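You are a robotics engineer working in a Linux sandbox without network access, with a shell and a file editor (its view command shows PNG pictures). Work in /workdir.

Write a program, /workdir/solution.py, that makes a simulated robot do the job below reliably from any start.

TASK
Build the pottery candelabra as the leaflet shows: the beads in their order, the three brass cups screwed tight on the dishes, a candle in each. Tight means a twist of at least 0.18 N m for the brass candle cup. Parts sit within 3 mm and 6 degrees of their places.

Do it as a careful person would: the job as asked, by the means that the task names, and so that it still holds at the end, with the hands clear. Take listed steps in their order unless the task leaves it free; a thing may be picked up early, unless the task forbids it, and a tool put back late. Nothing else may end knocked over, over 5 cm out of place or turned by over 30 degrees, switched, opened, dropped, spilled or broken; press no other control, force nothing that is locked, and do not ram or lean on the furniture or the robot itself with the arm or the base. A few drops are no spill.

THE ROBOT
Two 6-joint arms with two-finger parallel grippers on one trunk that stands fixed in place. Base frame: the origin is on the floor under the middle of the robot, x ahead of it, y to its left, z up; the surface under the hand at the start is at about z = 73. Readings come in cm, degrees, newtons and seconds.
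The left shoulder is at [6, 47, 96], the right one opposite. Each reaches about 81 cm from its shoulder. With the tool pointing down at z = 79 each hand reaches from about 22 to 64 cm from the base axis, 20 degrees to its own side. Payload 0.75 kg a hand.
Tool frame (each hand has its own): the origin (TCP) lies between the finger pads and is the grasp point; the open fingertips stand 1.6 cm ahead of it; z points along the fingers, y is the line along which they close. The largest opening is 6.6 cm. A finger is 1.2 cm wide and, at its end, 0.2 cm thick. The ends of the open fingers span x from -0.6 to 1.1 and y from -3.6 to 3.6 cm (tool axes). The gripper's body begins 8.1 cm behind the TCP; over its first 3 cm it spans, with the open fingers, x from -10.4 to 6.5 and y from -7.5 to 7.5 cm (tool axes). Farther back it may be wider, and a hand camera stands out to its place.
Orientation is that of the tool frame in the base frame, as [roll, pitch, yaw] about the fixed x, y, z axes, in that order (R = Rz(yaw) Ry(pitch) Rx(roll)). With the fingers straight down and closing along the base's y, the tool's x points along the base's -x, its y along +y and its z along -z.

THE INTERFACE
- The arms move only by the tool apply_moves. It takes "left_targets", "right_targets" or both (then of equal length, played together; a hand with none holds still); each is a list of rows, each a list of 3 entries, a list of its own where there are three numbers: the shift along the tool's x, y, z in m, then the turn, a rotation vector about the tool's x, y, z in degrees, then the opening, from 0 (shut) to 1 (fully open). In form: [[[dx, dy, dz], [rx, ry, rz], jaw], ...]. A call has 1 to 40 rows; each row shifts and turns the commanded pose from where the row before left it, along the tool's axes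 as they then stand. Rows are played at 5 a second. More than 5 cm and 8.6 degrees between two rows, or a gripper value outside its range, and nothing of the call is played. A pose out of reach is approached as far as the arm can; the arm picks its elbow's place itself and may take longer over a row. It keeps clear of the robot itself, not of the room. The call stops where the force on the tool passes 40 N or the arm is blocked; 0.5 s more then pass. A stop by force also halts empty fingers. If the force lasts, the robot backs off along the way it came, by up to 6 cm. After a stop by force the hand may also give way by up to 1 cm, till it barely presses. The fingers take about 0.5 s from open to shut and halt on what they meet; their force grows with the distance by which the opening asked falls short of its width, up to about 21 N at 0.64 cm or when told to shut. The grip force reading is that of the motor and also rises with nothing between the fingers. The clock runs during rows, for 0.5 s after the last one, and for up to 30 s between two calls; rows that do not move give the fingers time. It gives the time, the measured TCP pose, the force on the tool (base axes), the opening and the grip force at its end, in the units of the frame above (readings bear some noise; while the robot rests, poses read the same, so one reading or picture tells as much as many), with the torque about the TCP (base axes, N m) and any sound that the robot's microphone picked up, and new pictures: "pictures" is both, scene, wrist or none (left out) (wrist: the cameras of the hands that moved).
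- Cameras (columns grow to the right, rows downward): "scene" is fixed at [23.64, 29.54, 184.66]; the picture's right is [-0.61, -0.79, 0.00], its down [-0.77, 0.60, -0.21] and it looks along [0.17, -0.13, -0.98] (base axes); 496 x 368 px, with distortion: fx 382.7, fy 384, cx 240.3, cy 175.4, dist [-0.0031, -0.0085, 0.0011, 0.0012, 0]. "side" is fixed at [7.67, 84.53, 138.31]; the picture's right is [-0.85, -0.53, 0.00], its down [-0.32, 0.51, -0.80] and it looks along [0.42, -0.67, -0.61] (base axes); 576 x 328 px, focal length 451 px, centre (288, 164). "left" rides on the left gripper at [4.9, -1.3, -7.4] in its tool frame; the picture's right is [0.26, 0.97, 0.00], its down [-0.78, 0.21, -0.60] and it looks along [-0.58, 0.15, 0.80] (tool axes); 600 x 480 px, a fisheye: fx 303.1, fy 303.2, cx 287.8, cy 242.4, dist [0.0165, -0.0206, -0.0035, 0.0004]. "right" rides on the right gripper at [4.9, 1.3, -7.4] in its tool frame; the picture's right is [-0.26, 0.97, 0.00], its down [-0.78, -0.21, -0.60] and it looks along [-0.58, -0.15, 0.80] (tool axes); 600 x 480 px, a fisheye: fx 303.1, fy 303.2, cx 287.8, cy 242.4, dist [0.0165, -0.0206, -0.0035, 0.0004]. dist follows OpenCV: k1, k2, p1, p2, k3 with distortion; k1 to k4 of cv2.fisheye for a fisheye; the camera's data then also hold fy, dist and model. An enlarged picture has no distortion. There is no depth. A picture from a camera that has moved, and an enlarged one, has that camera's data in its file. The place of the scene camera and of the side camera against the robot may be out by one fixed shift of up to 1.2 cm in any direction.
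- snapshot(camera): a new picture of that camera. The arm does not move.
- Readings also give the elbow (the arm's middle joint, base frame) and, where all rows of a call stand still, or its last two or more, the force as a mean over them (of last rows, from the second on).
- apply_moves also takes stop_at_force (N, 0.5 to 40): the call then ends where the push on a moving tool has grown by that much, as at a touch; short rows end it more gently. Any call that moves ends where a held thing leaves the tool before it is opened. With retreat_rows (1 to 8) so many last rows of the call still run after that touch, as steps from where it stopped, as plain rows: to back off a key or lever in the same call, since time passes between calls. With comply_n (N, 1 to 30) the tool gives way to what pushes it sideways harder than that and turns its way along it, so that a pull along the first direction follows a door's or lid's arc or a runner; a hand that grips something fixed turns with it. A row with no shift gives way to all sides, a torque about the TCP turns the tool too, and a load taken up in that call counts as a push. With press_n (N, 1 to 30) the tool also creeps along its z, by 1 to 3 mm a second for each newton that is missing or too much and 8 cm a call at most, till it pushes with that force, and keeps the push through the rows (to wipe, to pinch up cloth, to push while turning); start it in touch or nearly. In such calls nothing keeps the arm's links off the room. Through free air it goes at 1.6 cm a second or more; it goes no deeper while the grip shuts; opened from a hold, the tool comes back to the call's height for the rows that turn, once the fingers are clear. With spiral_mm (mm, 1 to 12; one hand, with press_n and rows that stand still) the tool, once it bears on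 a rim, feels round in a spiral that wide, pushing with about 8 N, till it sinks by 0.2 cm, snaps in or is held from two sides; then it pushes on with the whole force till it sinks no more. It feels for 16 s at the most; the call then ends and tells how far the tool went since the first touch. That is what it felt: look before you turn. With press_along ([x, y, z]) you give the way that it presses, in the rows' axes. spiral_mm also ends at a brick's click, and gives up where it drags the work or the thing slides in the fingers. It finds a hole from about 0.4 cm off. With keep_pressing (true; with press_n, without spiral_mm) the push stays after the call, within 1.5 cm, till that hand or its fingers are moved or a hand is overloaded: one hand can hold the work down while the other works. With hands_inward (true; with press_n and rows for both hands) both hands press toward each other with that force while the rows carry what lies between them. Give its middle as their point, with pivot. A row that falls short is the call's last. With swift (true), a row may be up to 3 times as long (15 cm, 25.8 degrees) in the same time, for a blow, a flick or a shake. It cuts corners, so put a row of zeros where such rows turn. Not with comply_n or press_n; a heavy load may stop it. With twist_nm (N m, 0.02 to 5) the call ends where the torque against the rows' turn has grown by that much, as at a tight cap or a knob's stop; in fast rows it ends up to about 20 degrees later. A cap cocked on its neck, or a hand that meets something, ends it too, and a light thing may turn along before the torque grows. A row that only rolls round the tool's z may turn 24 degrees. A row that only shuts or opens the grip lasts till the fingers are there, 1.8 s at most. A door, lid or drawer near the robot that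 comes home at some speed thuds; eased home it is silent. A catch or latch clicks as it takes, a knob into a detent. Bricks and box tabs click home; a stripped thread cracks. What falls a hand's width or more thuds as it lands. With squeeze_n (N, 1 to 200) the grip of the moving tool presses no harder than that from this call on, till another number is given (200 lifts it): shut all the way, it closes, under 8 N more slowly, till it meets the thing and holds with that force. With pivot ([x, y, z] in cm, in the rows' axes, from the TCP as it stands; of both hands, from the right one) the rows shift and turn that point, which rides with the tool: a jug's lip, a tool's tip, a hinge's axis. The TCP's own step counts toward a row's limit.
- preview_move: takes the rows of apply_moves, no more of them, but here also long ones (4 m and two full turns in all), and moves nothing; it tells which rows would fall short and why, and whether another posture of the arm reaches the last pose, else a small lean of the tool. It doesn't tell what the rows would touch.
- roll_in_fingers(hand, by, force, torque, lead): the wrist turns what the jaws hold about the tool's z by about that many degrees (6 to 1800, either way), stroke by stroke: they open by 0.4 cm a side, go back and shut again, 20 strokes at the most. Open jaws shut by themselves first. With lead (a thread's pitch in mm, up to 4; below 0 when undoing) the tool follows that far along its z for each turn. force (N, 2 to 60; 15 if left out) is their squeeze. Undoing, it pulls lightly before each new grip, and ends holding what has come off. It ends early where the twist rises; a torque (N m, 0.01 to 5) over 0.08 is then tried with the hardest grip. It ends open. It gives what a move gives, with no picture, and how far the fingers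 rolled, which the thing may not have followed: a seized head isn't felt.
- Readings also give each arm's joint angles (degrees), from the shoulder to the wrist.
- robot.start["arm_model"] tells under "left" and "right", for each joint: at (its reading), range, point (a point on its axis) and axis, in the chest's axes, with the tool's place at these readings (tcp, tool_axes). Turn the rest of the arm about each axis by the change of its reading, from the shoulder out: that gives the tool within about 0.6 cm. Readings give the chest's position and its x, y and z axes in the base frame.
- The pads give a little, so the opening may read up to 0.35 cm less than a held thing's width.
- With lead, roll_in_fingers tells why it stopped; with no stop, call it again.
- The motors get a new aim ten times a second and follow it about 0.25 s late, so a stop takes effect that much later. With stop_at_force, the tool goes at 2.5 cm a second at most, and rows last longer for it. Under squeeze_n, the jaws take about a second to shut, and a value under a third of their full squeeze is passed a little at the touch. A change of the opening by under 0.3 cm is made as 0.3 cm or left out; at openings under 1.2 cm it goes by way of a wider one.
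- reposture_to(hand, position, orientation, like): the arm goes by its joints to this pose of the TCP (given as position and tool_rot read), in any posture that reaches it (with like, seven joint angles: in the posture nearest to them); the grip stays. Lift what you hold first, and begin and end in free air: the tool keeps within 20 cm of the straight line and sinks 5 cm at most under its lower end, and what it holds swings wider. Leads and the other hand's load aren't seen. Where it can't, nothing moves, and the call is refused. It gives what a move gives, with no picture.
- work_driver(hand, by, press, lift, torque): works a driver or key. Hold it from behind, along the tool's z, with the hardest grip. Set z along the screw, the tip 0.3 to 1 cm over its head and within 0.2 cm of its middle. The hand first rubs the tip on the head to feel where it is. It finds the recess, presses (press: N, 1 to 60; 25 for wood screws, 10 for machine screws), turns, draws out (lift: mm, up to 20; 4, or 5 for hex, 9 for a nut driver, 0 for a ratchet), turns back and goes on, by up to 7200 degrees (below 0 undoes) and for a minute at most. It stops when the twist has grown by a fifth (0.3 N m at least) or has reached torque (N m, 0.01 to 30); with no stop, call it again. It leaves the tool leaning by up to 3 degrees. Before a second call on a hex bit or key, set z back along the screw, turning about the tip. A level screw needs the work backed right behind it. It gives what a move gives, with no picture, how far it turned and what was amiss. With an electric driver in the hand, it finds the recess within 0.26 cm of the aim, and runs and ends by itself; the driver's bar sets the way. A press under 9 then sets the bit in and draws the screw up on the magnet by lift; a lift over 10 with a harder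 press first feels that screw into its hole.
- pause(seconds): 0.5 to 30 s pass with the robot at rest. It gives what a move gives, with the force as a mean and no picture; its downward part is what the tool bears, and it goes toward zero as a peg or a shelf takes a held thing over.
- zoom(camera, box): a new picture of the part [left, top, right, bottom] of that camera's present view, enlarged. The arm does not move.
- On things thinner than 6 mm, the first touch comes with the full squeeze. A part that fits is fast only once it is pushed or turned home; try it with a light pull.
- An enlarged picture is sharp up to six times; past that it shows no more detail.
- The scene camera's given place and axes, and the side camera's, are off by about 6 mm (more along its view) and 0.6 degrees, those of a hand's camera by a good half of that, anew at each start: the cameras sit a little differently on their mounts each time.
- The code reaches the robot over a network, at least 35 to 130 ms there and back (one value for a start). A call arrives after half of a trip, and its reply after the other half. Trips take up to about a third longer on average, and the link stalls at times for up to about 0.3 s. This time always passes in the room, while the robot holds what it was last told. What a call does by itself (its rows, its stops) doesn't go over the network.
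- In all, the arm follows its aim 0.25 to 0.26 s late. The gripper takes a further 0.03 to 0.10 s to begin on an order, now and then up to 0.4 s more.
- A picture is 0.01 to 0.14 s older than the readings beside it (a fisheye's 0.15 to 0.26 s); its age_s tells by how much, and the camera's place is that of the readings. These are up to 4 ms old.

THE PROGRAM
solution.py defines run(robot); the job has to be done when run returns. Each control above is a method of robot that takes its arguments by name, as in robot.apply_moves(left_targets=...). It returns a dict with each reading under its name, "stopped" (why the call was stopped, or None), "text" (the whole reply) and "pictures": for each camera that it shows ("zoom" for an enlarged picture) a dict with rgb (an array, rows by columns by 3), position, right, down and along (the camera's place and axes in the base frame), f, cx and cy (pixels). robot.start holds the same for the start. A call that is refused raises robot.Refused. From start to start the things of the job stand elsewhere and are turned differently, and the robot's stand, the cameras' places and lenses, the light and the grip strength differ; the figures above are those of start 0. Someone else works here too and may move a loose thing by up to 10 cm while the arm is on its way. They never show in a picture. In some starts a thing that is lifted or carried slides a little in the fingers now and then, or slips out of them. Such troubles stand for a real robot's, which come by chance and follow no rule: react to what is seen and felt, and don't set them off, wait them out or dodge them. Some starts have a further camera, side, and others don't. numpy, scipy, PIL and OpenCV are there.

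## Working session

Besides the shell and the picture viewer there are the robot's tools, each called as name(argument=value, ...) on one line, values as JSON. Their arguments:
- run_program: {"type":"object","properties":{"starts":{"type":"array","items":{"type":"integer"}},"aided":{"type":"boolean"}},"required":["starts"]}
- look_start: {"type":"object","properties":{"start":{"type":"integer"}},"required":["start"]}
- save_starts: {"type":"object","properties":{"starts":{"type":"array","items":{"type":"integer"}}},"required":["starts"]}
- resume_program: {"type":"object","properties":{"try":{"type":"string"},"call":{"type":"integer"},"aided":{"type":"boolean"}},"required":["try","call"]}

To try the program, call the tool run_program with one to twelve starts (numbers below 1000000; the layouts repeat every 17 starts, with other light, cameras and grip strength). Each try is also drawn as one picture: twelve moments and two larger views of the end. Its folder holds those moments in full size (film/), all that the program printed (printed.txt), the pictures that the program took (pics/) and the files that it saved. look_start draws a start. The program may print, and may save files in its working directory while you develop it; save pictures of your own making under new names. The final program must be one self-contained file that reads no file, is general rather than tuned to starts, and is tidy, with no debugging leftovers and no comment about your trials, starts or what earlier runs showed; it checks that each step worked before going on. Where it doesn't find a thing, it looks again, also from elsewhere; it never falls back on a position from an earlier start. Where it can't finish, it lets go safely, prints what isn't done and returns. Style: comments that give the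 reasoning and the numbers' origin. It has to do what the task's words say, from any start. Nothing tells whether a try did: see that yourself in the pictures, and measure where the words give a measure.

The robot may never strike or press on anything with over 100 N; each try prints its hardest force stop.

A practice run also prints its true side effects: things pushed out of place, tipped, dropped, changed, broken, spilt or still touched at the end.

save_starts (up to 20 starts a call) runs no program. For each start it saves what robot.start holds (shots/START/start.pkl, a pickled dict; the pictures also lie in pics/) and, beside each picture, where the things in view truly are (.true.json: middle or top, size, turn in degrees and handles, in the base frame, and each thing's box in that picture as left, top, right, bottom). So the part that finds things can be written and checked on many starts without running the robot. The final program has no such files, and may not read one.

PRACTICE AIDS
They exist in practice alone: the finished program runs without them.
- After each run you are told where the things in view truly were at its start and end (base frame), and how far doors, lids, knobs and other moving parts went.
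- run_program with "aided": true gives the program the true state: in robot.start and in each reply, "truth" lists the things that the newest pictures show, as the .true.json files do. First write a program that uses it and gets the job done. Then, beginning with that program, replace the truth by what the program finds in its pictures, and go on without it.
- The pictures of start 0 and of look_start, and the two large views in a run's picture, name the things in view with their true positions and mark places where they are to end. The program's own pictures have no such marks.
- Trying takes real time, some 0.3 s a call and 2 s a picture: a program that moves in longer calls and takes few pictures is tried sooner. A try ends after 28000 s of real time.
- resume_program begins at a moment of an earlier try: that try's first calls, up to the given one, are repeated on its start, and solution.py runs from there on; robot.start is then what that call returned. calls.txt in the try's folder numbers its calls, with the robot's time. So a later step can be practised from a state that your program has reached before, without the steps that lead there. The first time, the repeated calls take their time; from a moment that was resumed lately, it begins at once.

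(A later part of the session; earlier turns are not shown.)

View /workdir/v/sc0.png

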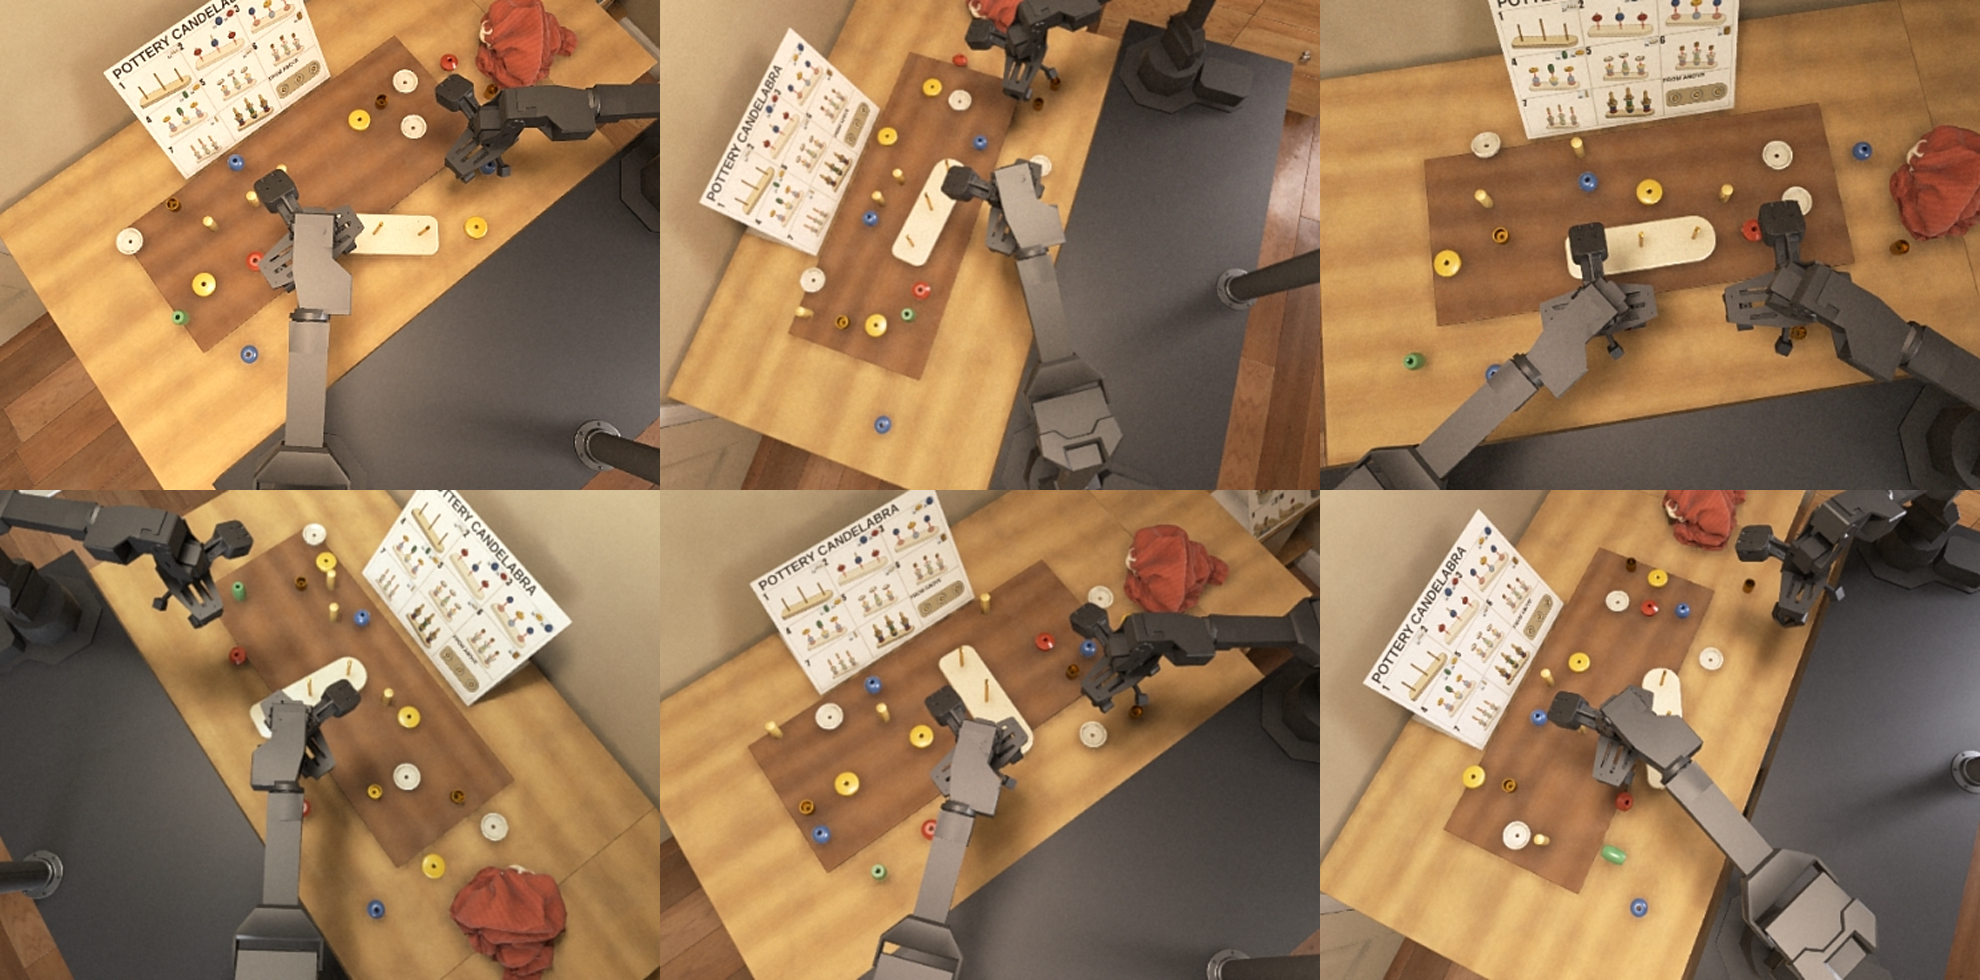

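View /workdir/v/sc6.png

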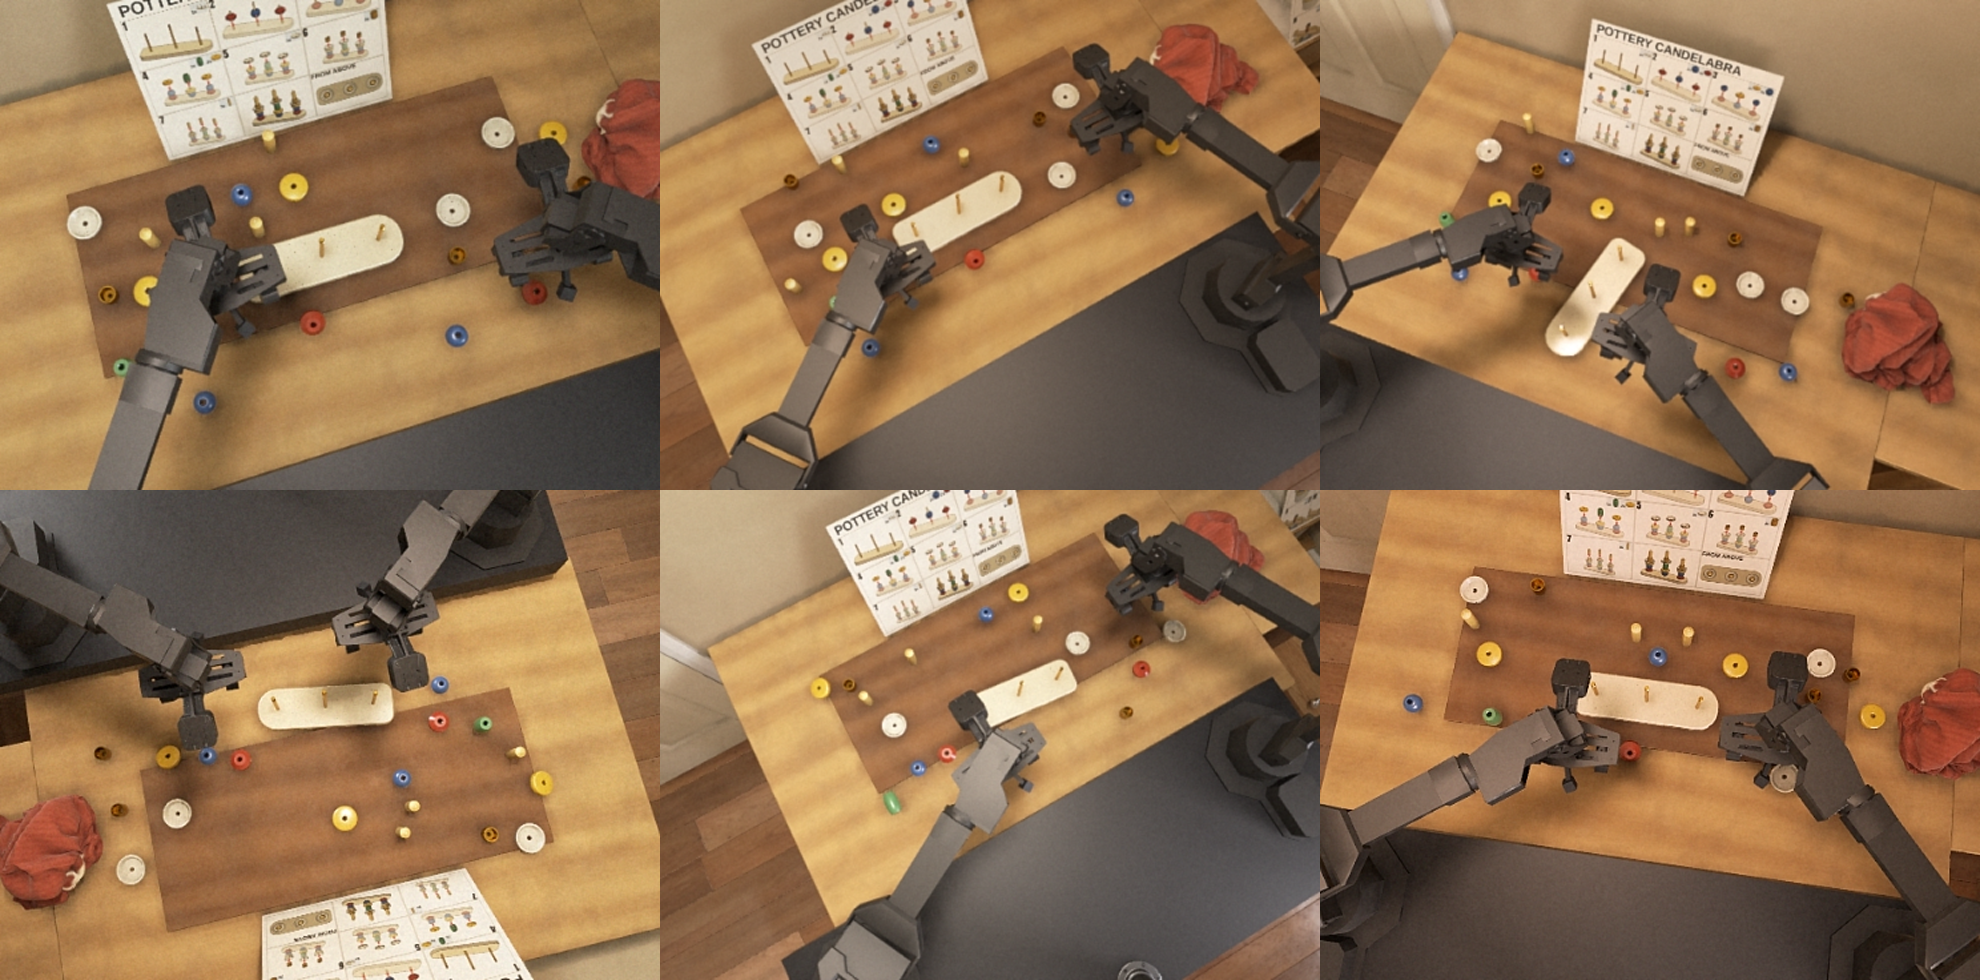

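View /workdir/v/sc12.png

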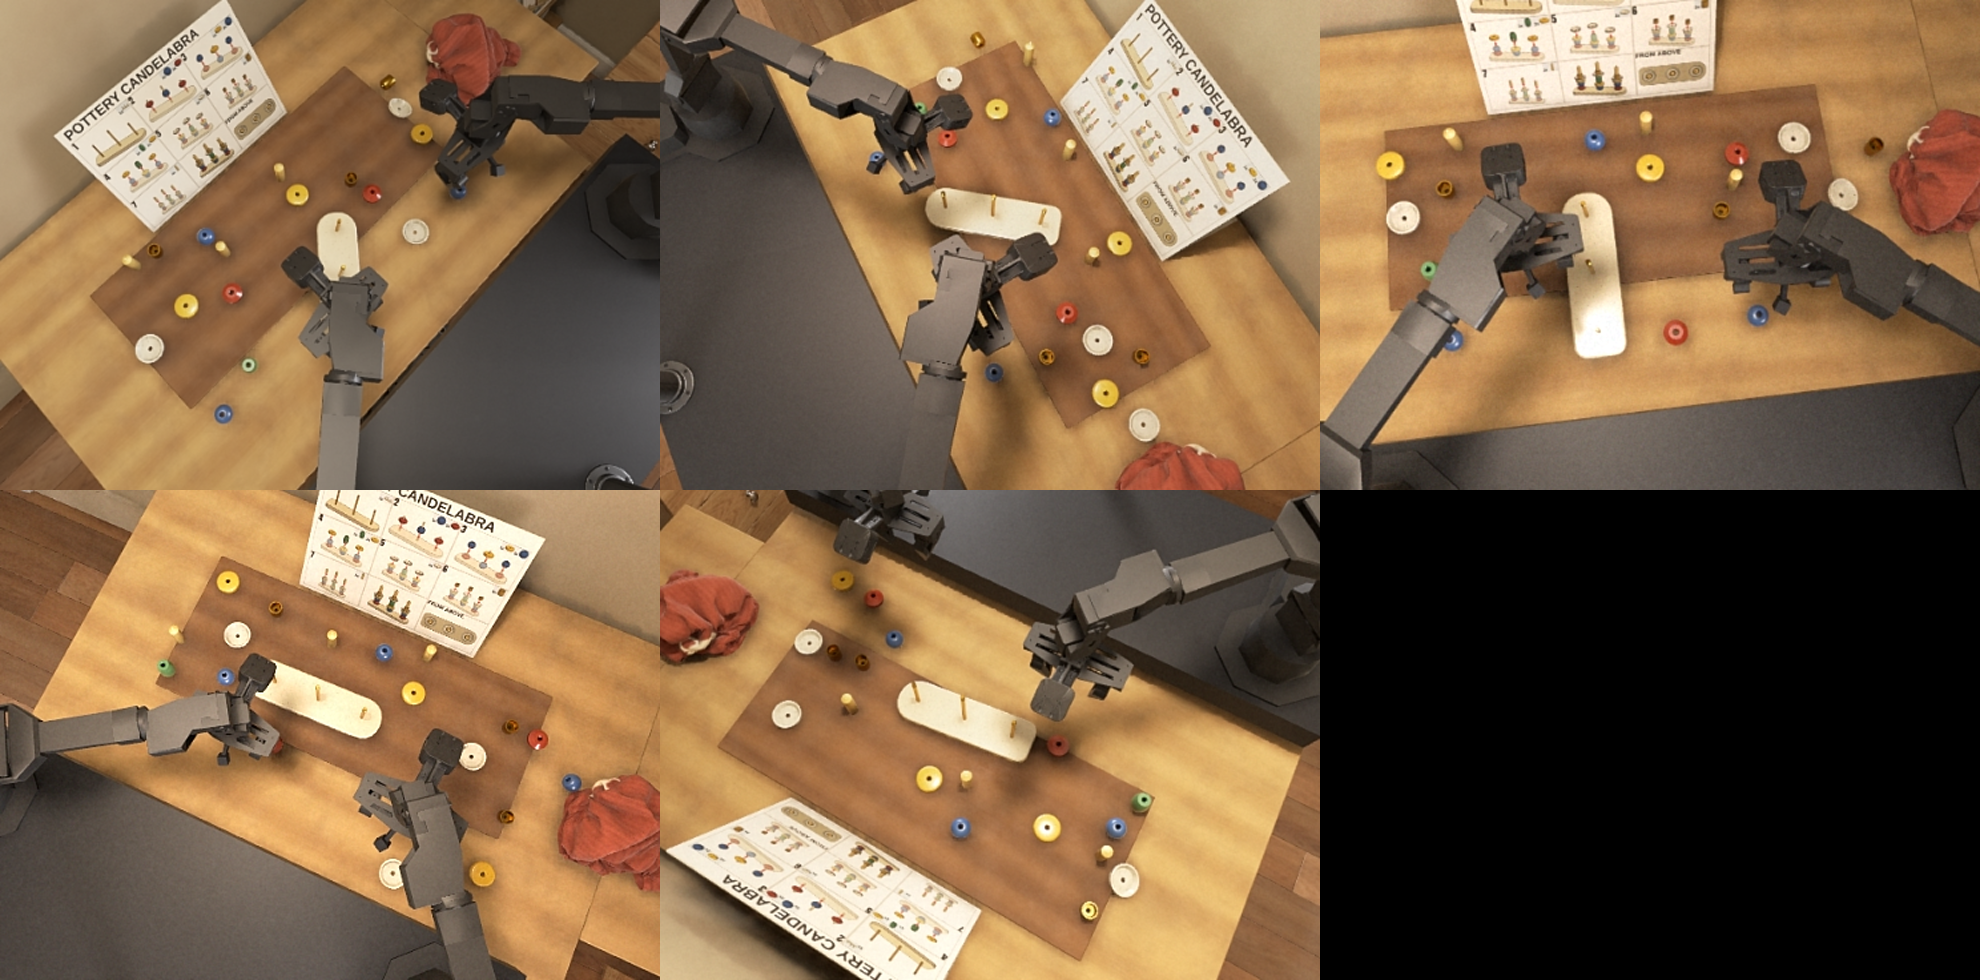

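```bash
cd /workdir; python3 -c "
import json,glob
for i in range(17):
    T={}
    for f in glob.glob(f'shots/{i}/pics/*.true.json'):
        for t in json.load(open(f))['things']:
            T[(t['name'],tuple(t['centre']))]=t
    print('start',i,len(T))
    s=''
    for k,t in sorted(T.items()):
        if t['name']=='candelabra base' or (t['tilt'] not in (0,)): print('   ',{a:b for a,b in t.items() if a!='box'})
        else: s+=' %s(%.0f,%.0f,%.1f)'%(t['name'][:5],t['centre'][0],t['centre'][1],t['foot_top_z'][0])
    print('   ',s)
"
cat > solution.py <<'E'
import numpy as np, cv2
def run(robot):
    print([a for a in dir(robot) if not a.startswith('_')])
    r=robot.zoom(camera='side', box=[80,10,270,175])
    r=robot.zoom(camera='side', box=[88,40,184,110])
    r=robot.zoom(camera='side', box=[150,20,246,90])
    r=robot.zoom(camera='side', box=[110,80,206,150])
    r=robot.zoom(camera='side', box=[170,55,266,125])
    r=robot.zoom(camera='side', box=[300,105,425,190])
    r=robot.zoom(camera='side', box=[130,140,226,210])
    r=robot.zoom(camera='side', box=[90,200,240,290])
    r=robot.zoom(camera='left', box=[90,280,300,450])
    print(r['text']); print({k:v for k,v in r['pictures']['zoom'].items() if k!='rgb'}, r['pictures']['zoom']['rgb'].shape)
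E
```

```text
start 0 16
    {'name': 'ball bead', 'centre': [32.8, 42.3, 74.6], 'size': [3.8, 3.8, 3.2], 'yaw': -167.0, 'tilt': 180, 'foot_top_z': [73.0, 76.2]}
    {'name': 'candelabra base', 'centre': [36.3, 5.6, 80.0], 'size': [28.4, 8.8, 12.9], 'yaw': 51.0, 'tilt': 3, 'foot_top_z': [72.8, 87.2]}
     ball (33,-25,73.0) ball (68,20,73.9) barre(48,49,73.9) beesw(59,22,73.9) beesw(59,13,73.9) beesw(60,32,73.9) diamo(48,30,73.9) diamo(58,-35,73.0) disc (24,-14,73.0) disc (51,41,73.9) disc (60,-9,73.9) drip (50,-18,73.9) drip (60,-24,73.9) drip (68,49,73.9)
start 1 16
    {'name': 'candelabra base', 'centre': [49.8, 1.6, 80.3], 'size': [28.4, 8.8, 12.9], 'yaw': -96.0, 'tilt': 0, 'foot_top_z': [73.9, 86.8]}
    {'name': 'diamond bead', 'centre': [57.3, -41.0, 74.6], 'size': [4.2, 4.2, 2.4], 'yaw': -62.0, 'tilt': 31, 'foot_top_z': [72.2, 77.1]}
     ball (43,51,73.0) ball (44,-19,73.9) ball (63,8,73.9) barre(46,27,73.9) beesw(60,-3,73.9) beesw(62,4,73.9) beesw(69,34,73.9) diamo(45,21,73.9) disc (52,32,73.9) disc (62,-31,73.9) disc (68,-14,73.9) drip (28,-18,73.0) drip (53,-29,73.9) drip (71,27,73.9)
start 2 16
    {'name': 'barrel bead', 'centre': [33.2, 43.8, 75.5], 'size': [3.3, 3.3, 5.0], 'yaw': -70.0, 'tilt': 180, 'foot_top_z': [73.0, 78.0]}
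    {'name': 'candelabra base', 'centre': [48.0, 0.0, 80.3], 'size': [28.4, 8.8, 12.9], 'yaw': -90.0, 'tilt': 0, 'foot_top_z': [73.9, 86.8]}
    {'name': 'drip dish', 'centre': [72.9, 27.3, 74.3], 'size': [5.8, 5.8, 1.3], 'yaw': -53.0, 'tilt': 19, 'foot_top_z': [72.4, 76.2]}
     ball (29,30,73.0) ball (60,-46,73.0) ball (62,8,73.9) beesw(55,-17,73.9) beesw(61,28,73.9) beesw(68,9,73.9) diamo(35,5,73.0) diamo(48,-22,73.9) disc (26,-36,73.0) disc (50,37,73.9) disc (58,-3,73.9) drip (52,-31,73.9) drip (62,-29,73.9)
start 3 16
    {'name': 'ball bead', 'centre': [42.4, 46.2, 74.6], 'size': [3.8, 3.8, 3.2], 'yaw': 167.0, 'tilt': 180, 'foot_top_z': [73.0, 76.2]}
    {'name': 'candelabra base', 'centre': [44.1, 2.2, 80.2], 'size': [28.4, 8.8, 12.9], 'yaw': -5.0, 'tilt': 1, 'foot_top_z': [73.6, 86.9]}
    {'name': 'diamond bead', 'centre': [35.8, 20.3, 74.4], 'size': [4.2, 4.2, 2.4], 'yaw': 14.0, 'tilt': 13, 'foot_top_z': [72.7, 76.2]}
     ball (29,-43,73.0) ball (65,11,73.9) barre(45,33,73.9) beesw(58,-8,73.9) beesw(60,15,73.9) beesw(64,23,73.9) diamo(28,-18,73.0) disc (44,-44,73.0) disc (60,-15,73.9) disc (67,29,73.9) drip (51,-25,73.9) drip (60,-45,73.0) drip (69,37,73.9)
start 4 16
    {'name': 'candelabra base', 'centre': [49.6, 2.6, 80.3], 'size': [28.4, 8.8, 12.9], 'yaw': 177.0, 'tilt': 0, 'foot_top_z': [73.9, 86.8]}
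     ball (46,47,73.9) ball (47,-23,73.9) ball (67,20,73.9) barre(32,41,73.0) beesw(60,22,73.9) beesw(68,-11,73.9) beesw(70,43,73.9) diamo(34,28,73.0) diamo(54,-17,73.9) disc (46,-36,73.0) disc (52,18,73.9) disc (52,37,73.9) drip (30,-12,73.0) drip (56,-34,73.0) drip (67,32,73.9)
start 5 16
    {'name': 'barrel bead', 'centre': [40.4, 44.7, 74.7], 'size': [3.3, 3.3, 5.0], 'yaw': 90.0, 'tilt': 90, 'foot_top_z': [72.4, 76.9]}
    {'name': 'candelabra base', 'centre': [41.5, 14.3, 80.1], 'size': [28.4, 8.8, 12.9], 'yaw': -63.0, 'tilt': 4, 'foot_top_z': [72.8, 87.3]}
    {'name': 'diamond bead', 'centre': [43.0, 33.5, 74.7], 'size': [4.2, 4.2, 2.4], 'yaw': 39.0, 'tilt': 38, 'foot_top_z': [71.9, 77.4]}
     ball (31,52,73.0) ball (49,-15,73.9) ball (69,24,73.9) beesw(55,48,73.9) beesw(59,22,73.9) beesw(71,15,73.9) diamo(57,-13,73.9) disc (59,-22,73.9) disc (67,8,73.9) disc (76,42,73.9) drip (38,-6,73.0) drip (61,50,73.9) drip (65,-11,73.9)
start 6 16
    {'name': 'candelabra base', 'centre': [48.0, 10.0, 80.3], 'size': [28.4, 8.8, 12.9], 'yaw': -90.0, 'tilt': 0, 'foot_top_z': [73.9, 86.8]}
    {'name': 'diamond bead', 'centre': [37.8, 14.7, 74.6], 'size': [4.2, 4.2, 2.4], 'yaw': -64.0, 'tilt': 29, 'foot_top_z': [72.2, 77.1]}
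     ball (29,-8,73.0) ball (31,35,73.0) ball (62,20,73.9) barre(39,46,73.9) beesw(56,19,73.9) beesw(59,37,73.9) beesw(70,13,73.9) diamo(32,-23,73.0) disc (51,40,73.9) disc (58,-36,73.0) disc (61,11,73.9) drip (49,-14,73.9) drip (61,-27,73.9) drip (66,48,73.9)
start 7 16
    {'name': 'candelabra base', 'centre': [48.0, -10.0, 80.3], 'size': [28.4, 8.8, 12.9], 'yaw': -90.0, 'tilt': 0, 'foot_top_z': [73.9, 86.8]}
    {'name': 'diamond bead', 'centre': [38.0, -8.1, 74.7], 'size': [4.2, 4.2, 2.4], 'yaw': 46.0, 'tilt': 35, 'foot_top_z': [72.0, 77.3]}
     ball (32,19,73.0) ball (34,-42,73.0) ball (64,-12,73.9) barre(43,20,73.9) beesw(50,26,73.9) beesw(58,-16,73.9) beesw(69,7,73.9) diamo(48,-56,73.0) disc (40,-57,73.0) disc (52,17,73.9) disc (56,1,73.9) drip (45,-33,73.9) drip (59,20,73.9) drip (60,-44,73.9)
start 8 16
    {'name': 'candelabra base', 'centre': [42.9, 6.9, 80.1], 'size': [28.4, 8.8, 12.9], 'yaw': 166.0, 'tilt': 3, 'foot_top_z': [72.9, 87.3]}
     ball (38,36,73.0) ball (42,-36,73.0) ball (72,26,73.9) barre(48,44,73.9) beesw(62,-1,73.9) beesw(65,-7,73.9) beesw(77,37,73.9) diamo(39,-26,73.0) diamo(44,20,73.9) disc (54,-14,73.9) disc (57,36,73.9) disc (63,13,73.9) drip (57,-34,73.9) drip (58,-24,73.9) drip (68,44,73.9)
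start 9 16
    {'name': 'candelabra base', 'centre': [34.5, 5.7, 79.9], 'size': [28.4, 8.8, 12.9], 'yaw': -100.0, 'tilt': 3, 'foot_top_z': [72.9, 87.0]}
    {'name': 'disc bead', 'centre': [37.8, -28.5, 74.3], 'size': [5.0, 5.0, 1.4], 'yaw': -112.0, 'tilt': 17, 'foot_top_z': [72.7, 75.9]}
    {'name': 'disc bead', 'centre': [60.1, 45.6, 74.4], 'size': [5.0, 5.0, 1.4], 'yaw': 112.0, 'tilt': 21, 'foot_top_z': [72.6, 76.2]}
     ball (36,30,73.0) ball (40,-20,73.9) ball (53,18,73.9) barre(46,36,73.9) beesw(53,41,73.9) beesw(59,18,73.9) beesw(63,15,73.9) diamo(42,-14,73.9) diamo(43,28,73.9) disc (58,4,73.9) drip (50,-29,73.9) drip (58,-40,73.0) drip (70,40,73.9)
start 10 16
    {'name': 'barrel bead', 'centre': [35.5, 28.0, 74.7], 'size': [3.3, 3.3, 5.0], 'yaw': 89.0, 'tilt': 90, 'foot_top_z': [72.4, 76.9]}
    {'name': 'candelabra base', 'centre': [43.2, -10.2, 80.3], 'size': [28.4, 8.8, 12.9], 'yaw': 84.0, 'tilt': 0, 'foot_top_z': [73.9, 86.8]}
    {'name': 'disc bead', 'centre': [68.6, 30.8, 74.3], 'size': [5.0, 5.0, 1.4], 'yaw': -119.0, 'tilt': 19, 'foot_top_z': [72.6, 76.1]}
    {'name': 'drip dish', 'centre': [38.8, -52.5, 73.9], 'size': [5.8, 5.8, 1.3], 'yaw': -89.0, 'tilt': 8, 'foot_top_z': [72.8, 75.1]}
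     ball (40,19,73.9) ball (53,-46,73.9) ball (65,-14,73.9) beesw(56,-23,73.9) beesw(60,22,73.9) beesw(64,8,73.9) diamo(34,-40,73.0) diamo(39,11,73.9) disc (55,-56,73.0) disc (66,-24,73.9) drip (48,-30,73.9) drip (52,19,73.9)
start 11 16
    {'name': 'ball bead', 'centre': [41.3, 46.5, 74.6], 'size': [3.8, 3.8, 3.2], 'yaw': -31.0, 'tilt': 180, 'foot_top_z': [73.0, 76.2]}
    {'name': 'candelabra base', 'centre': [48.0, 0.0, 80.3], 'size': [28.4, 8.8, 12.9], 'yaw': -90.0, 'tilt': 0, 'foot_top_z': [73.9, 86.8]}
    {'name': 'diamond bead', 'centre': [37.8, 1.9, 74.6], 'size': [4.2, 4.2, 2.4], 'yaw': 95.0, 'tilt': 28, 'foot_top_z': [72.5, 76.8]}
    {'name': 'drip dish', 'centre': [37.0, -28.7, 74.1], 'size': [5.8, 5.8, 1.3], 'yaw': -1.0, 'tilt': 13, 'foot_top_z': [72.8, 75.4]}
     ball (41,-18,73.9) ball (57,-1,73.9) barre(41,30,73.9) beesw(59,37,73.9) beesw(61,4,73.9) beesw(62,-6,73.9) diamo(47,-34,73.9) disc (51,-45,73.0) disc (53,33,73.9) disc (58,-17,73.9) drip (60,-34,73.9) drip (66,39,73.9)
start 12 16
    {'name': 'ball bead', 'centre': [38.5, 40.7, 74.6], 'size': [3.8, 3.8, 3.2], 'yaw': -123.0, 'tilt': 180, 'foot_top_z': [73.0, 76.2]}
    {'name': 'candelabra base', 'centre': [41.0, 4.2, 80.0], 'size': [28.4, 8.8, 12.9], 'yaw': -43.0, 'tilt': 3, 'foot_top_z': [72.9, 87.2]}
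    {'name': 'drip dish', 'centre': [59.1, -35.3, 74.5], 'size': [5.8, 5.8, 1.3], 'yaw': -103.0, 'tilt': 25, 'foot_top_z': [72.4, 76.5]}
     ball (36,-29,73.0) ball (68,18,73.9) barre(42,30,73.0) beesw(63,18,73.9) beesw(67,-3,73.9) beesw(75,34,73.9) diamo(49,-14,73.9) diamo(55,23,73.9) disc (51,-34,73.9) disc (60,32,73.9) disc (61,-3,73.9) drip (36,-15,73.0) drip (59,43,73.9)
start 13 16
    {'name': 'candelabra base', 'centre': [46.3, 3.6, 80.3], 'size': [28.4, 8.8, 12.9], 'yaw': 142.0, 'tilt': 0, 'foot_top_z': [73.9, 86.8]}
     ball (30,27,73.0) ball (32,-24,73.0) ball (69,18,73.9) barre(43,32,73.9) beesw(60,-14,73.9) beesw(67,8,73.9) beesw(72,33,73.9) diamo(46,24,73.9) diamo(50,-21,73.9) disc (49,-38,73.9) disc (59,25,73.9) disc (67,-14,73.9) drip (52,-46,73.0) drip (52,-28,73.9) drip (53,37,73.9)
start 14 16
    {'name': 'ball bead', 'centre': [32.7, 39.3, 74.6], 'size': [3.8, 3.8, 3.2], 'yaw': -10.0, 'tilt': 180, 'foot_top_z': [73.0, 76.2]}
    {'name': 'candelabra base', 'centre': [41.1, 14.6, 80.2], 'size': [28.4, 8.8, 12.9], 'yaw': 0.0, 'tilt': 1, 'foot_top_z': [73.5, 86.9]}
    {'name': 'drip dish', 'centre': [50.1, -30.7, 74.3], 'size': [5.8, 5.8, 1.3], 'yaw': -156.0, 'tilt': 20, 'foot_top_z': [72.4, 76.3]}
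     ball (31,-12,73.0) ball (65,12,73.9) barre(44,42,73.9) beesw(54,-12,73.9) beesw(66,2,73.9) beesw(67,37,73.9) diamo(30,2,73.0) diamo(60,-13,73.9) disc (41,-23,73.9) disc (59,3,73.9) disc (65,49,73.9) drip (55,47,73.9) drip (62,-24,73.9)
start 15 16
    {'name': 'ball bead', 'centre': [56.0, -59.3, 74.9], 'size': [3.8, 3.8, 3.2], 'yaw': -78.0, 'tilt': 54, 'foot_top_z': [72.2, 77.6]}
    {'name': 'candelabra base', 'centre': [50.1, -4.1, 80.3], 'size': [28.4, 8.8, 12.9], 'yaw': -88.0, 'tilt': 0, 'foot_top_z': [73.9, 86.8]}
    {'name': 'diamond bead', 'centre': [37.7, 0.9, 74.6], 'size': [4.2, 4.2, 2.4], 'yaw': 80.0, 'tilt': 27, 'foot_top_z': [72.4, 76.8]}
     ball (46,16,73.9) ball (66,-13,73.9) barre(43,28,73.9) beesw(50,29,73.9) beesw(63,-2,73.9) beesw(69,-22,73.9) diamo(62,-50,73.9) disc (31,-49,73.0) disc (60,-22,73.9) disc (66,26,73.9) drip (24,-33,73.0) drip (52,-38,73.9) drip (56,18,73.9)
start 16 16
    {'name': 'candelabra base', 'centre': [43.5, 0.7, 80.3], 'size': [28.4, 8.8, 12.9], 'yaw': -83.0, 'tilt': 0, 'foot_top_z': [73.9, 86.8]}
    {'name': 'drip dish', 'centre': [56.0, 40.8, 74.3], 'size': [5.8, 5.8, 1.3], 'yaw': 2.0, 'tilt': 19, 'foot_top_z': [72.7, 75.9]}
     ball (35,-21,73.0) ball (48,36,73.9) ball (62,11,73.9) barre(42,38,73.9) beesw(52,-20,73.9) beesw(54,35,73.9) beesw(54,7,73.9) diamo(28,-31,73.0) diamo(39,19,73.9) disc (28,-40,73.0) disc (54,25,73.9) disc (57,1,73.9) drip (44,-37,73.9) drip (60,-31,73.9)
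```

run_program(starts=[0], aided=true)

```text
start 0: the program ran to its end; ended at 1 s after 9 calls; force stops 0; side effects: none; picture: runs/002_start0/film.png
truly, at the start (base frame, cm): candelabra base middle [36.3, 5.6, 80.0], turned 51.0 degrees; diamond bead middle [47.7, 29.6, 75.1], turned 99.0 degrees; ball bead middle [32.9, -24.7, 74.6], turned -77.0 degrees; disc bead middle [50.6, 41.4, 74.6], turned -59.0 degrees; drip dish middle [50.5, -17.6, 74.5], turned 66.0 degrees; beeswax candle middle [58.6, 22.0, 77.3], turned 146.0 degrees; ball bead middle [32.8, 42.3, 74.6], turned -167.0 degrees; disc bead middle [59.6, -8.9, 74.6], turned 114.0 degrees; barrel bead middle [47.5, 49.1, 76.4], turned 17.0 degrees; drip dish middle [60.5, -23.5, 74.5], turned -90.0 degrees; beeswax candle middle [59.4, 13.3, 77.3], turned -156.0 degrees; diamond bead middle [58.1, -35.3, 74.2], turned 105.0 degrees; ball bead middle [68.5, 19.8, 75.5], turned -30.0 degrees; disc bead middle [24.0, -13.5, 73.7], turned -58.0 degrees; drip dish middle [68.5, 48.9, 74.5], turned -1.0 degrees; beeswax candle middle [59.8, 32.5, 77.3], turned 62.0 degrees
truly, at the end (base frame, cm): candelabra base middle [36.3, 5.6, 80.0], turned 51.0 degrees; diamond bead middle [47.7, 29.6, 75.1], turned 99.0 degrees; ball bead middle [32.9, -24.7, 74.6], turned -77.0 degrees; disc bead middle [50.6, 41.4, 74.6], turned -59.0 degrees; drip dish middle [50.5, -17.6, 74.5], turned 66.0 degrees; beeswax candle middle [58.6, 22.0, 77.3], turned 146.0 degrees; ball bead middle [32.8, 42.3, 74.6], turned -167.0 degrees; disc bead middle [59.6, -8.9, 74.6], turned 114.0 degrees; barrel bead middle [47.5, 49.1, 76.4], turned 17.0 degrees; drip dish middle [60.5, -23.5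, 74.5], turned -90.0 degrees; beeswax candle middle [59.4, 13.3, 77.3], turned -156.0 degrees; diamond bead middle [58.1, -35.3, 74.2], turned 105.0 degrees; ball bead middle [68.5, 19.8, 75.5], turned -30.0 degrees; disc bead middle [24.0, -13.5, 73.7], turned -58.0 degrees; drip dish middle [68.5, 48.9, 74.5], turned -1.0 degrees; beeswax candle middle [59.8, 32.5, 77.3], turned 62.0 degrees
['Refused', 'start']
1.96 times; it has an f, cx and cy of its own
{'position': array([ 30.44,  21.25, 114.71]), 'right': array([-0.2541,  0.9669,  0.0198]), 'down': array([0.7858, 0.1945, 0.5871]), 'along': array([ 0.5639,  0.1647, -0.8092]), 'f': 592.7, 'cx': 571.5, 'cy': -37.0, 'age_s': 0.224} (600, 600, 3)
```

```bash
cd /workdir; ls -R runs/002_start0; cat runs/002_start0/calls.txt; python3 -c "
import cv2,glob,numpy as np
fs=sorted(glob.glob('runs/002_start0/pics/*zoom*.png'))
ims=[cv2.imread(f) for f in fs]
print([i.shape for i in ims])
def fit(i,w=660,h=500):
    s=min(w/i.shape[1],h/i.shape[0]); i=cv2.resize(i,None,fx=s,fy=s,interpolation=cv2.INTER_CUBIC)
    o=np.zeros((h,w,3),np.uint8); o[:i.shape[0],:i.shape[1]]=i[:h,:w]; return o
g=[fit(i) for i in ims]
cv2.imwrite('v/z.png',np.vstack([np.hstack(g[0:3]),np.hstack(g[3:6]),np.hstack(g[6:9])]))
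"
```

```text
runs/002_start0:
calls.txt
film
film.png
pics
printed.txt
solution.py

runs/002_start0/film:
00_0s.png
01_0s.png
02_0s.png
03_0s.png
04_0s.png
05_0s.png
06_1s.png
07_1s.png
08_1s.png
09_1s.png
10_1s.png
11_1s.png

runs/002_start0/pics:
000_left.json
000_left.png
000_right.json
000_right.png
000_scene.json
000_scene.png
000_side.json
000_side.png
001_zoom.json
001_zoom.png
002_zoom.json
002_zoom.png
003_zoom.json
003_zoom.png
004_zoom.json
004_zoom.png
005_zoom.json
005_zoom.png
006_zoom.json
006_zoom.png
007_zoom.json
007_zoom.png
008_zoom.json
008_zoom.png
009_zoom.json
009_zoom.png
1 0.1 s zoom
2 0.2 s zoom
3 0.3 s zoom
4 0.4 s zoom
5 0.5 s zoom
6 0.6 s zoom
7 0.7 s zoom
8 0.8 s zoom
9 0.8 s zoom
[(328, 576, 3), (328, 576, 3), (328, 576, 3), (328, 576, 3), (328, 576, 3), (328, 576, 3), (328, 576, 3), (328, 576, 3), (600, 600, 3)]
```

View /workdir/v/z.png

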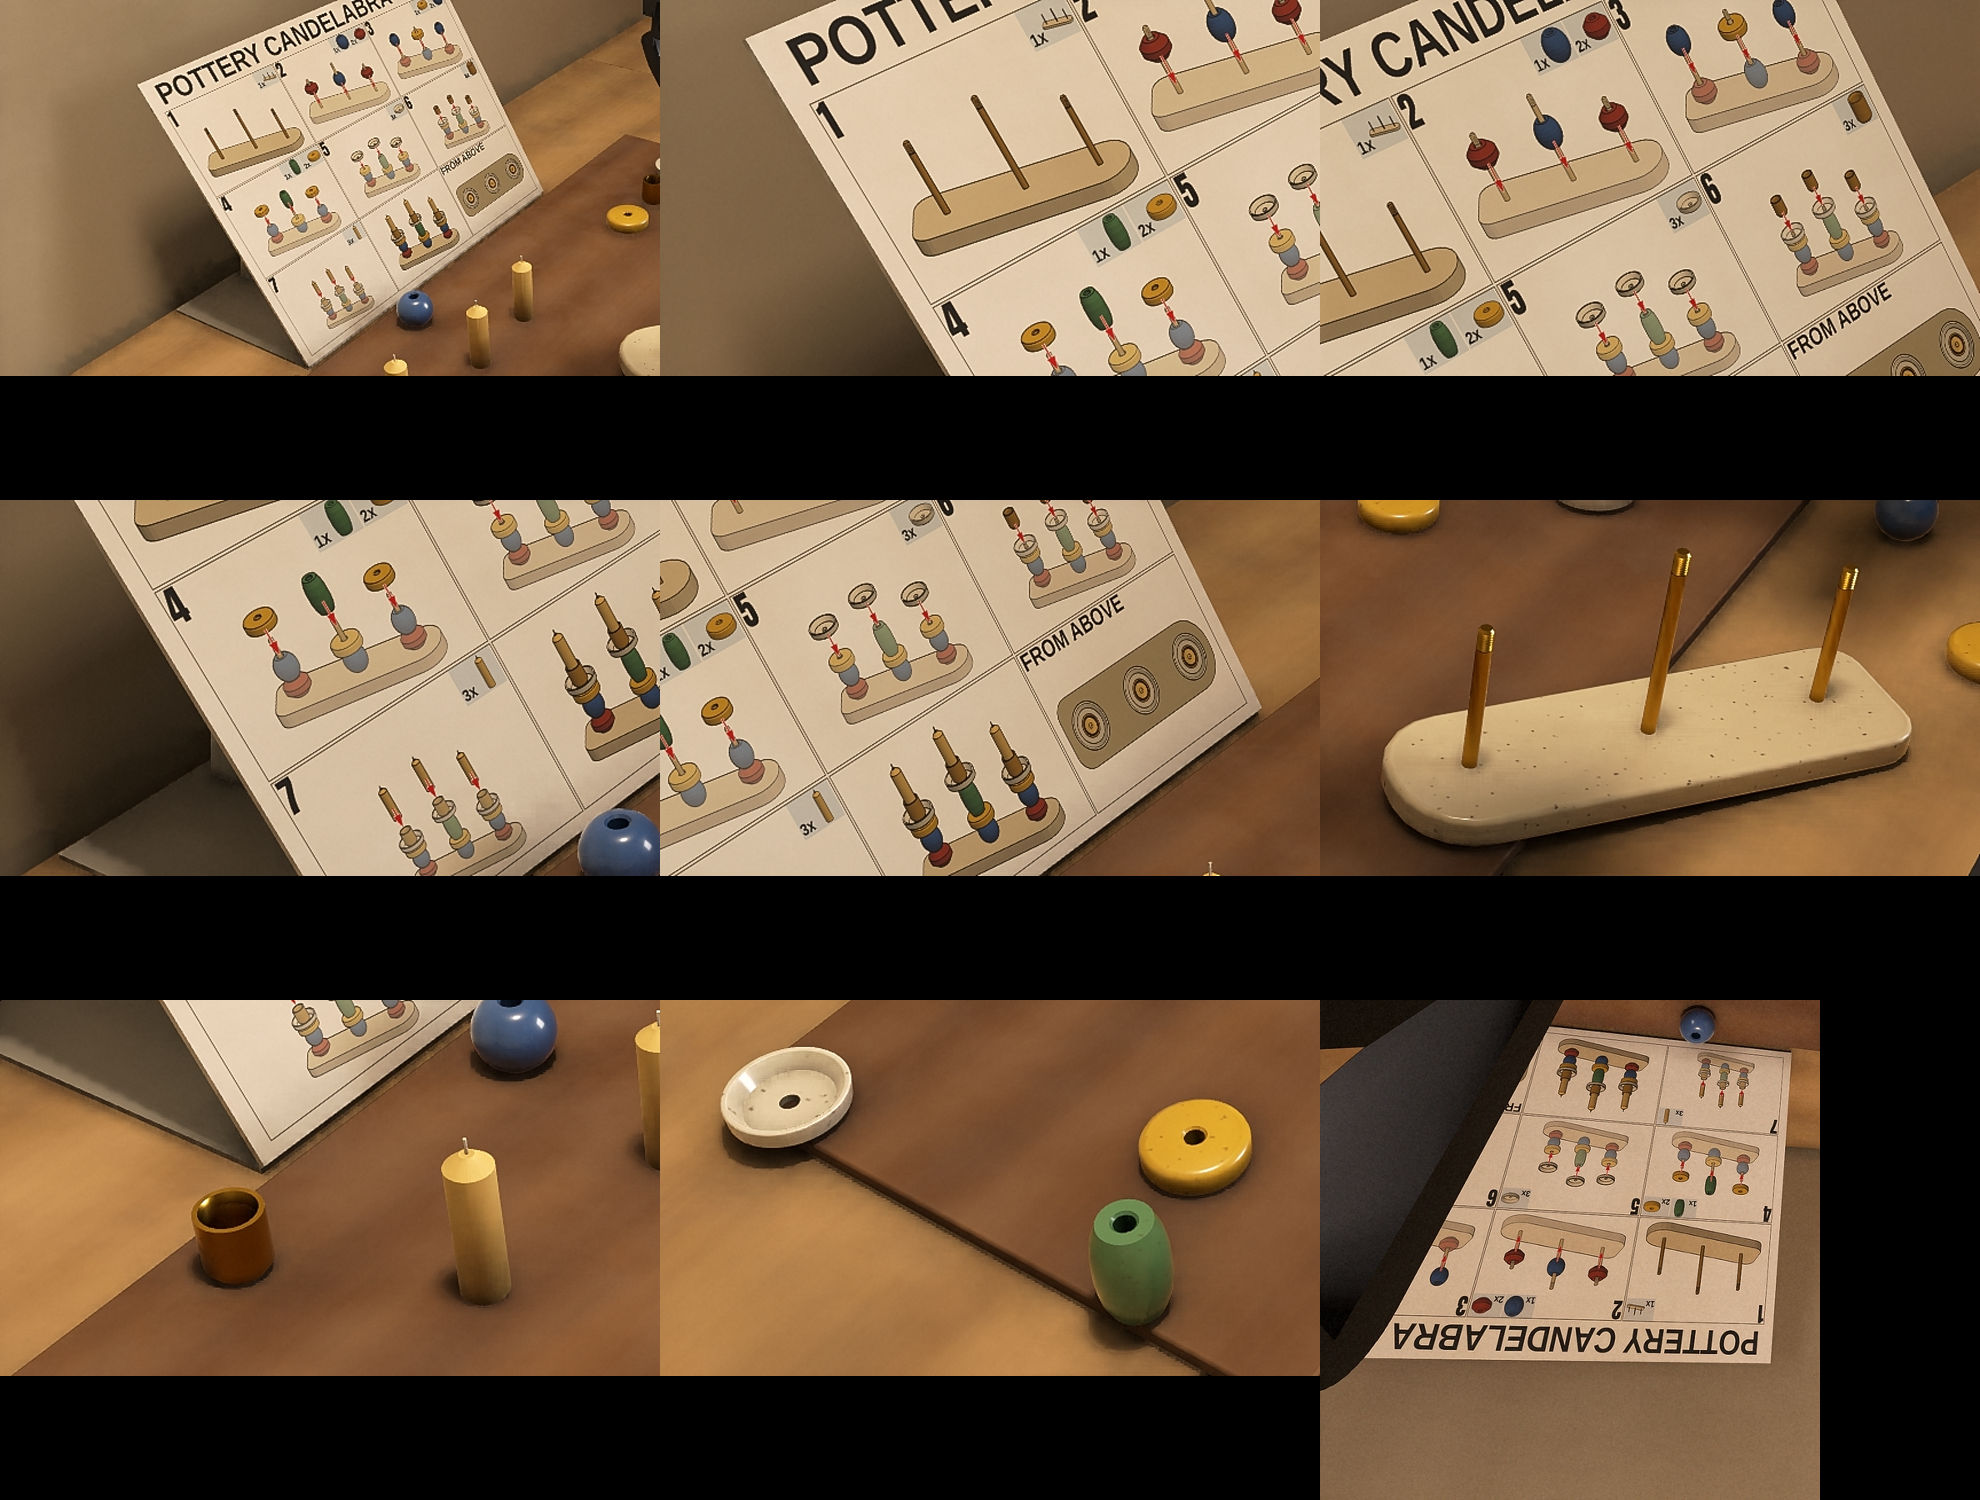

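```bash
cd /workdir; python3 -c "
import pickle,json,glob,numpy as np
np.set_printoptions(precision=2,suppress=True,linewidth=200)
for i in range(17):
    d=pickle.load(open(f'shots/{i}/start.pkl','rb'))
    m=d['arm_model']; P=np.array(m['left']['point']); Q=np.array(m['right']['point'])
    T={}
    for f in glob.glob(f'shots/{i}/pics/*.true.json'):
        for t in json.load(open(f))['things']: T[(t['name'],tuple(t['centre']))]=t
    ds=sorted([(round(min(np.hypot(*(np.array(t['centre'][:2])-S[1,:2])) for S in (P,Q))),t['name'][:4]) for t in T.values()])[::-1][:5]
    print(i,d['chest position'],P[1],Q[1],'%.2f %.2f %.2f'%(np.linalg.norm(P[3]-P[1]),np.linalg.norm(P[5]-P[3]),np.linalg.norm(m['left']['tcp']-P[5])),d['pictures']['scene']['position'],round(d['pictures']['scene']['f']),d['pictures']['side']['position'],d['pictures']['left']['f'],d['pictures']['left']['cx'],[(int(a),b) for a,b in ds])
"
```

```text
0 [0.01, 0.01, 96.01] [ 6. 47.  0.] [  6. -47.   0.] 30.58 30.00 19.97 [ 23.64  29.54 184.66] 383 [  7.67  84.53 138.31] 303.1 287.8 [(68, 'ball'), (66, 'disc'), (63, 'drip'), (63, 'bees'), (59, 'drip')]
1 [-0.0, -0.01, 96.0] [ 6. 47.  0.] [  6. -47.   0.] 30.59 30.00 19.98 [ 26.04  32.16 186.12] 353 [ 82.18  62.61 159.35] 303.1 287.8 [(71, 'bees'), (70, 'disc'), (69, 'bees'), (69, 'ball'), (68, 'drip')]
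2 [-0.02, -0.01, 95.99] [ 6. 47.  0.] [  6. -47.   0.] 30.58 30.00 19.98 [ 28.22   3.65 185.8 ] 441 [ 24.97  70.14 151.23] 303.1 287.8 [(73, 'bees'), (70, 'drip'), (68, 'disc'), (68, 'ball'), (63, 'cand')]
3 [0.0, 0.01, 95.99] [ 6. 47.  0.] [  6. -47.   0.] 30.58 30.00 19.97 [ 25.29 -27.33 183.85] 371 [ 40.01  80.26 147.92] 303.1 287.8 [(69, 'ball'), (65, 'bees'), (64, 'drip'), (64, 'disc'), (63, 'disc')]
4 [0.02, 0.0, 96.01] [ 6. 47.  0.] [  6. -47.   0.] 30.59 30.00 19.97 [  4.72  35.4  212.73] 508 [  3.14 -60.84 197.24] 303.1 287.8 [(72, 'bees'), (67, 'ball'), (64, 'bees'), (63, 'drip'), (62, 'cand')]
5 [-0.0, 0.01, 96.0] [ 6. 47.  0.] [  6. -47.   0.] 30.59 30.00 19.97 [ 34.47  44.82 177.62] 347 [ 23.56 -42.96 162.71] 303.1 287.8 [(72, 'disc'), (72, 'bees'), (70, 'disc'), (69, 'drip'), (67, 'ball')]
6 [0.01, 0.01, 95.99] [ 6. 47.  0.] [  6. -47.   0.] 30.58 29.99 19.97 [ 24.14  16.53 184.86] 500 [ 11.16  80.75 141.72] 303.1 287.8 [(72, 'bees'), (66, 'disc'), (62, 'ball'), (60, 'drip'), (58, 'drip')]
7 [0.0, 0.01, 95.99] [ 6. 47.  0.] [  6. -47.   0.] 30.59 30.00 19.98 [  8.51   7.2  209.71] 508 [ 60.9   58.92 191.25] 303.1 287.8 [(75, 'bees'), (68, 'disc'), (68, 'ball'), (60, 'drip'), (60, 'bees')]
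8 [0.0, -0.01, 95.98] [ 6. 47.  0.] [  6. -47.   0.] 30.58 30.00 19.97 [  5.2  -16.56 213.96] 508 [  14.49 -103.39  162.8 ] 303.1 287.8 [(73, 'bees'), (71, 'bees'), (71, 'bees'), (70, 'ball'), (66, 'disc')]
9 [0.0, 0.01, 96.0] [ 6. 47.  0.] [  6. -47.   0.] 30.59 29.99 19.98 [ 56.65   0.3  187.55] 407 [  0.51 -62.45 198.88] 303.1 287.8 [(67, 'disc'), (66, 'bees'), (64, 'drip'), (60, 'bees'), (55, 'ball')]
10 [0.01, 0.02, 96.0] [ 6. 47.  0.] [  6. -47.   0.] 30.59 30.00 19.98 [ 22.17  10.85 184.22] 352 [ 46.73  72.02 140.26] 303.1 287.8 [(70, 'bees'), (68, 'ball'), (65, 'disc'), (65, 'disc'), (59, 'bees')]
11 [-0.02, 0.0, 95.99] [ 6. 47.  0.] [  6. -47.   0.] 30.59 30.00 19.98 [ 23.97  -2.33 186.58] 426 [ 25.01 -83.02 137.09] 303.1 287.8 [(70, 'bees'), (69, 'bees'), (69, 'ball'), (63, 'cand'), (61, 'drip')]
12 [0.0, -0.02, 96.0] [ 6. 47.  0.] [  6. -47.   0.] 30.58 30.00 19.98 [ 29.25  22.36 182.23] 376 [ 24.98 -74.8  139.1 ] 303.1 287.8 [(75, 'bees'), (71, 'disc'), (70, 'bees'), (68, 'ball'), (64, 'bees')]
13 [0.0, -0.01, 96.0] [ 6. 47.  0.] [  6. -47.   0.] 30.58 30.00 19.98 [ 26.71 -27.09 182.38] 402 [ 26.57  77.38 141.66] 303.1 287.8 [(72, 'bees'), (69, 'disc'), (69, 'ball'), (67, 'bees'), (63, 'bees')]
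14 [-0.0, -0.0, 96.0] [ 6. 47.  0.] [  6. -47.   0.] 30.58 30.00 19.97 [ 22.07   9.15 184.79] 480 [ 73.05 -63.84 149.96] 303.1 287.8 [(75, 'bees'), (69, 'disc'), (69, 'ball'), (63, 'diam'), (62, 'bees')]
15 [-0.01, 0.0, 96.0] [ 6. 47.  0.] [  6. -47.   0.] 30.59 30.00 19.98 [ 27.89 -15.42 185.95] 398 [  9.19 -84.88 147.04] 303.1 287.8 [(73, 'bees'), (69, 'ball'), (68, 'bees'), (64, 'disc'), (62, 'cand')]
16 [0.01, -0.01, 96.0] [ 6. 47.  0.] [  6. -47.   0.] 30.58 29.99 19.97 [ 74.07  22.9  176.47] 410 [ 21.2 -75.7 137.9] 303.1 287.8 [(69, 'disc'), (67, 'ball'), (62, 'bees'), (60, 'cand'), (56, 'drip')]
```

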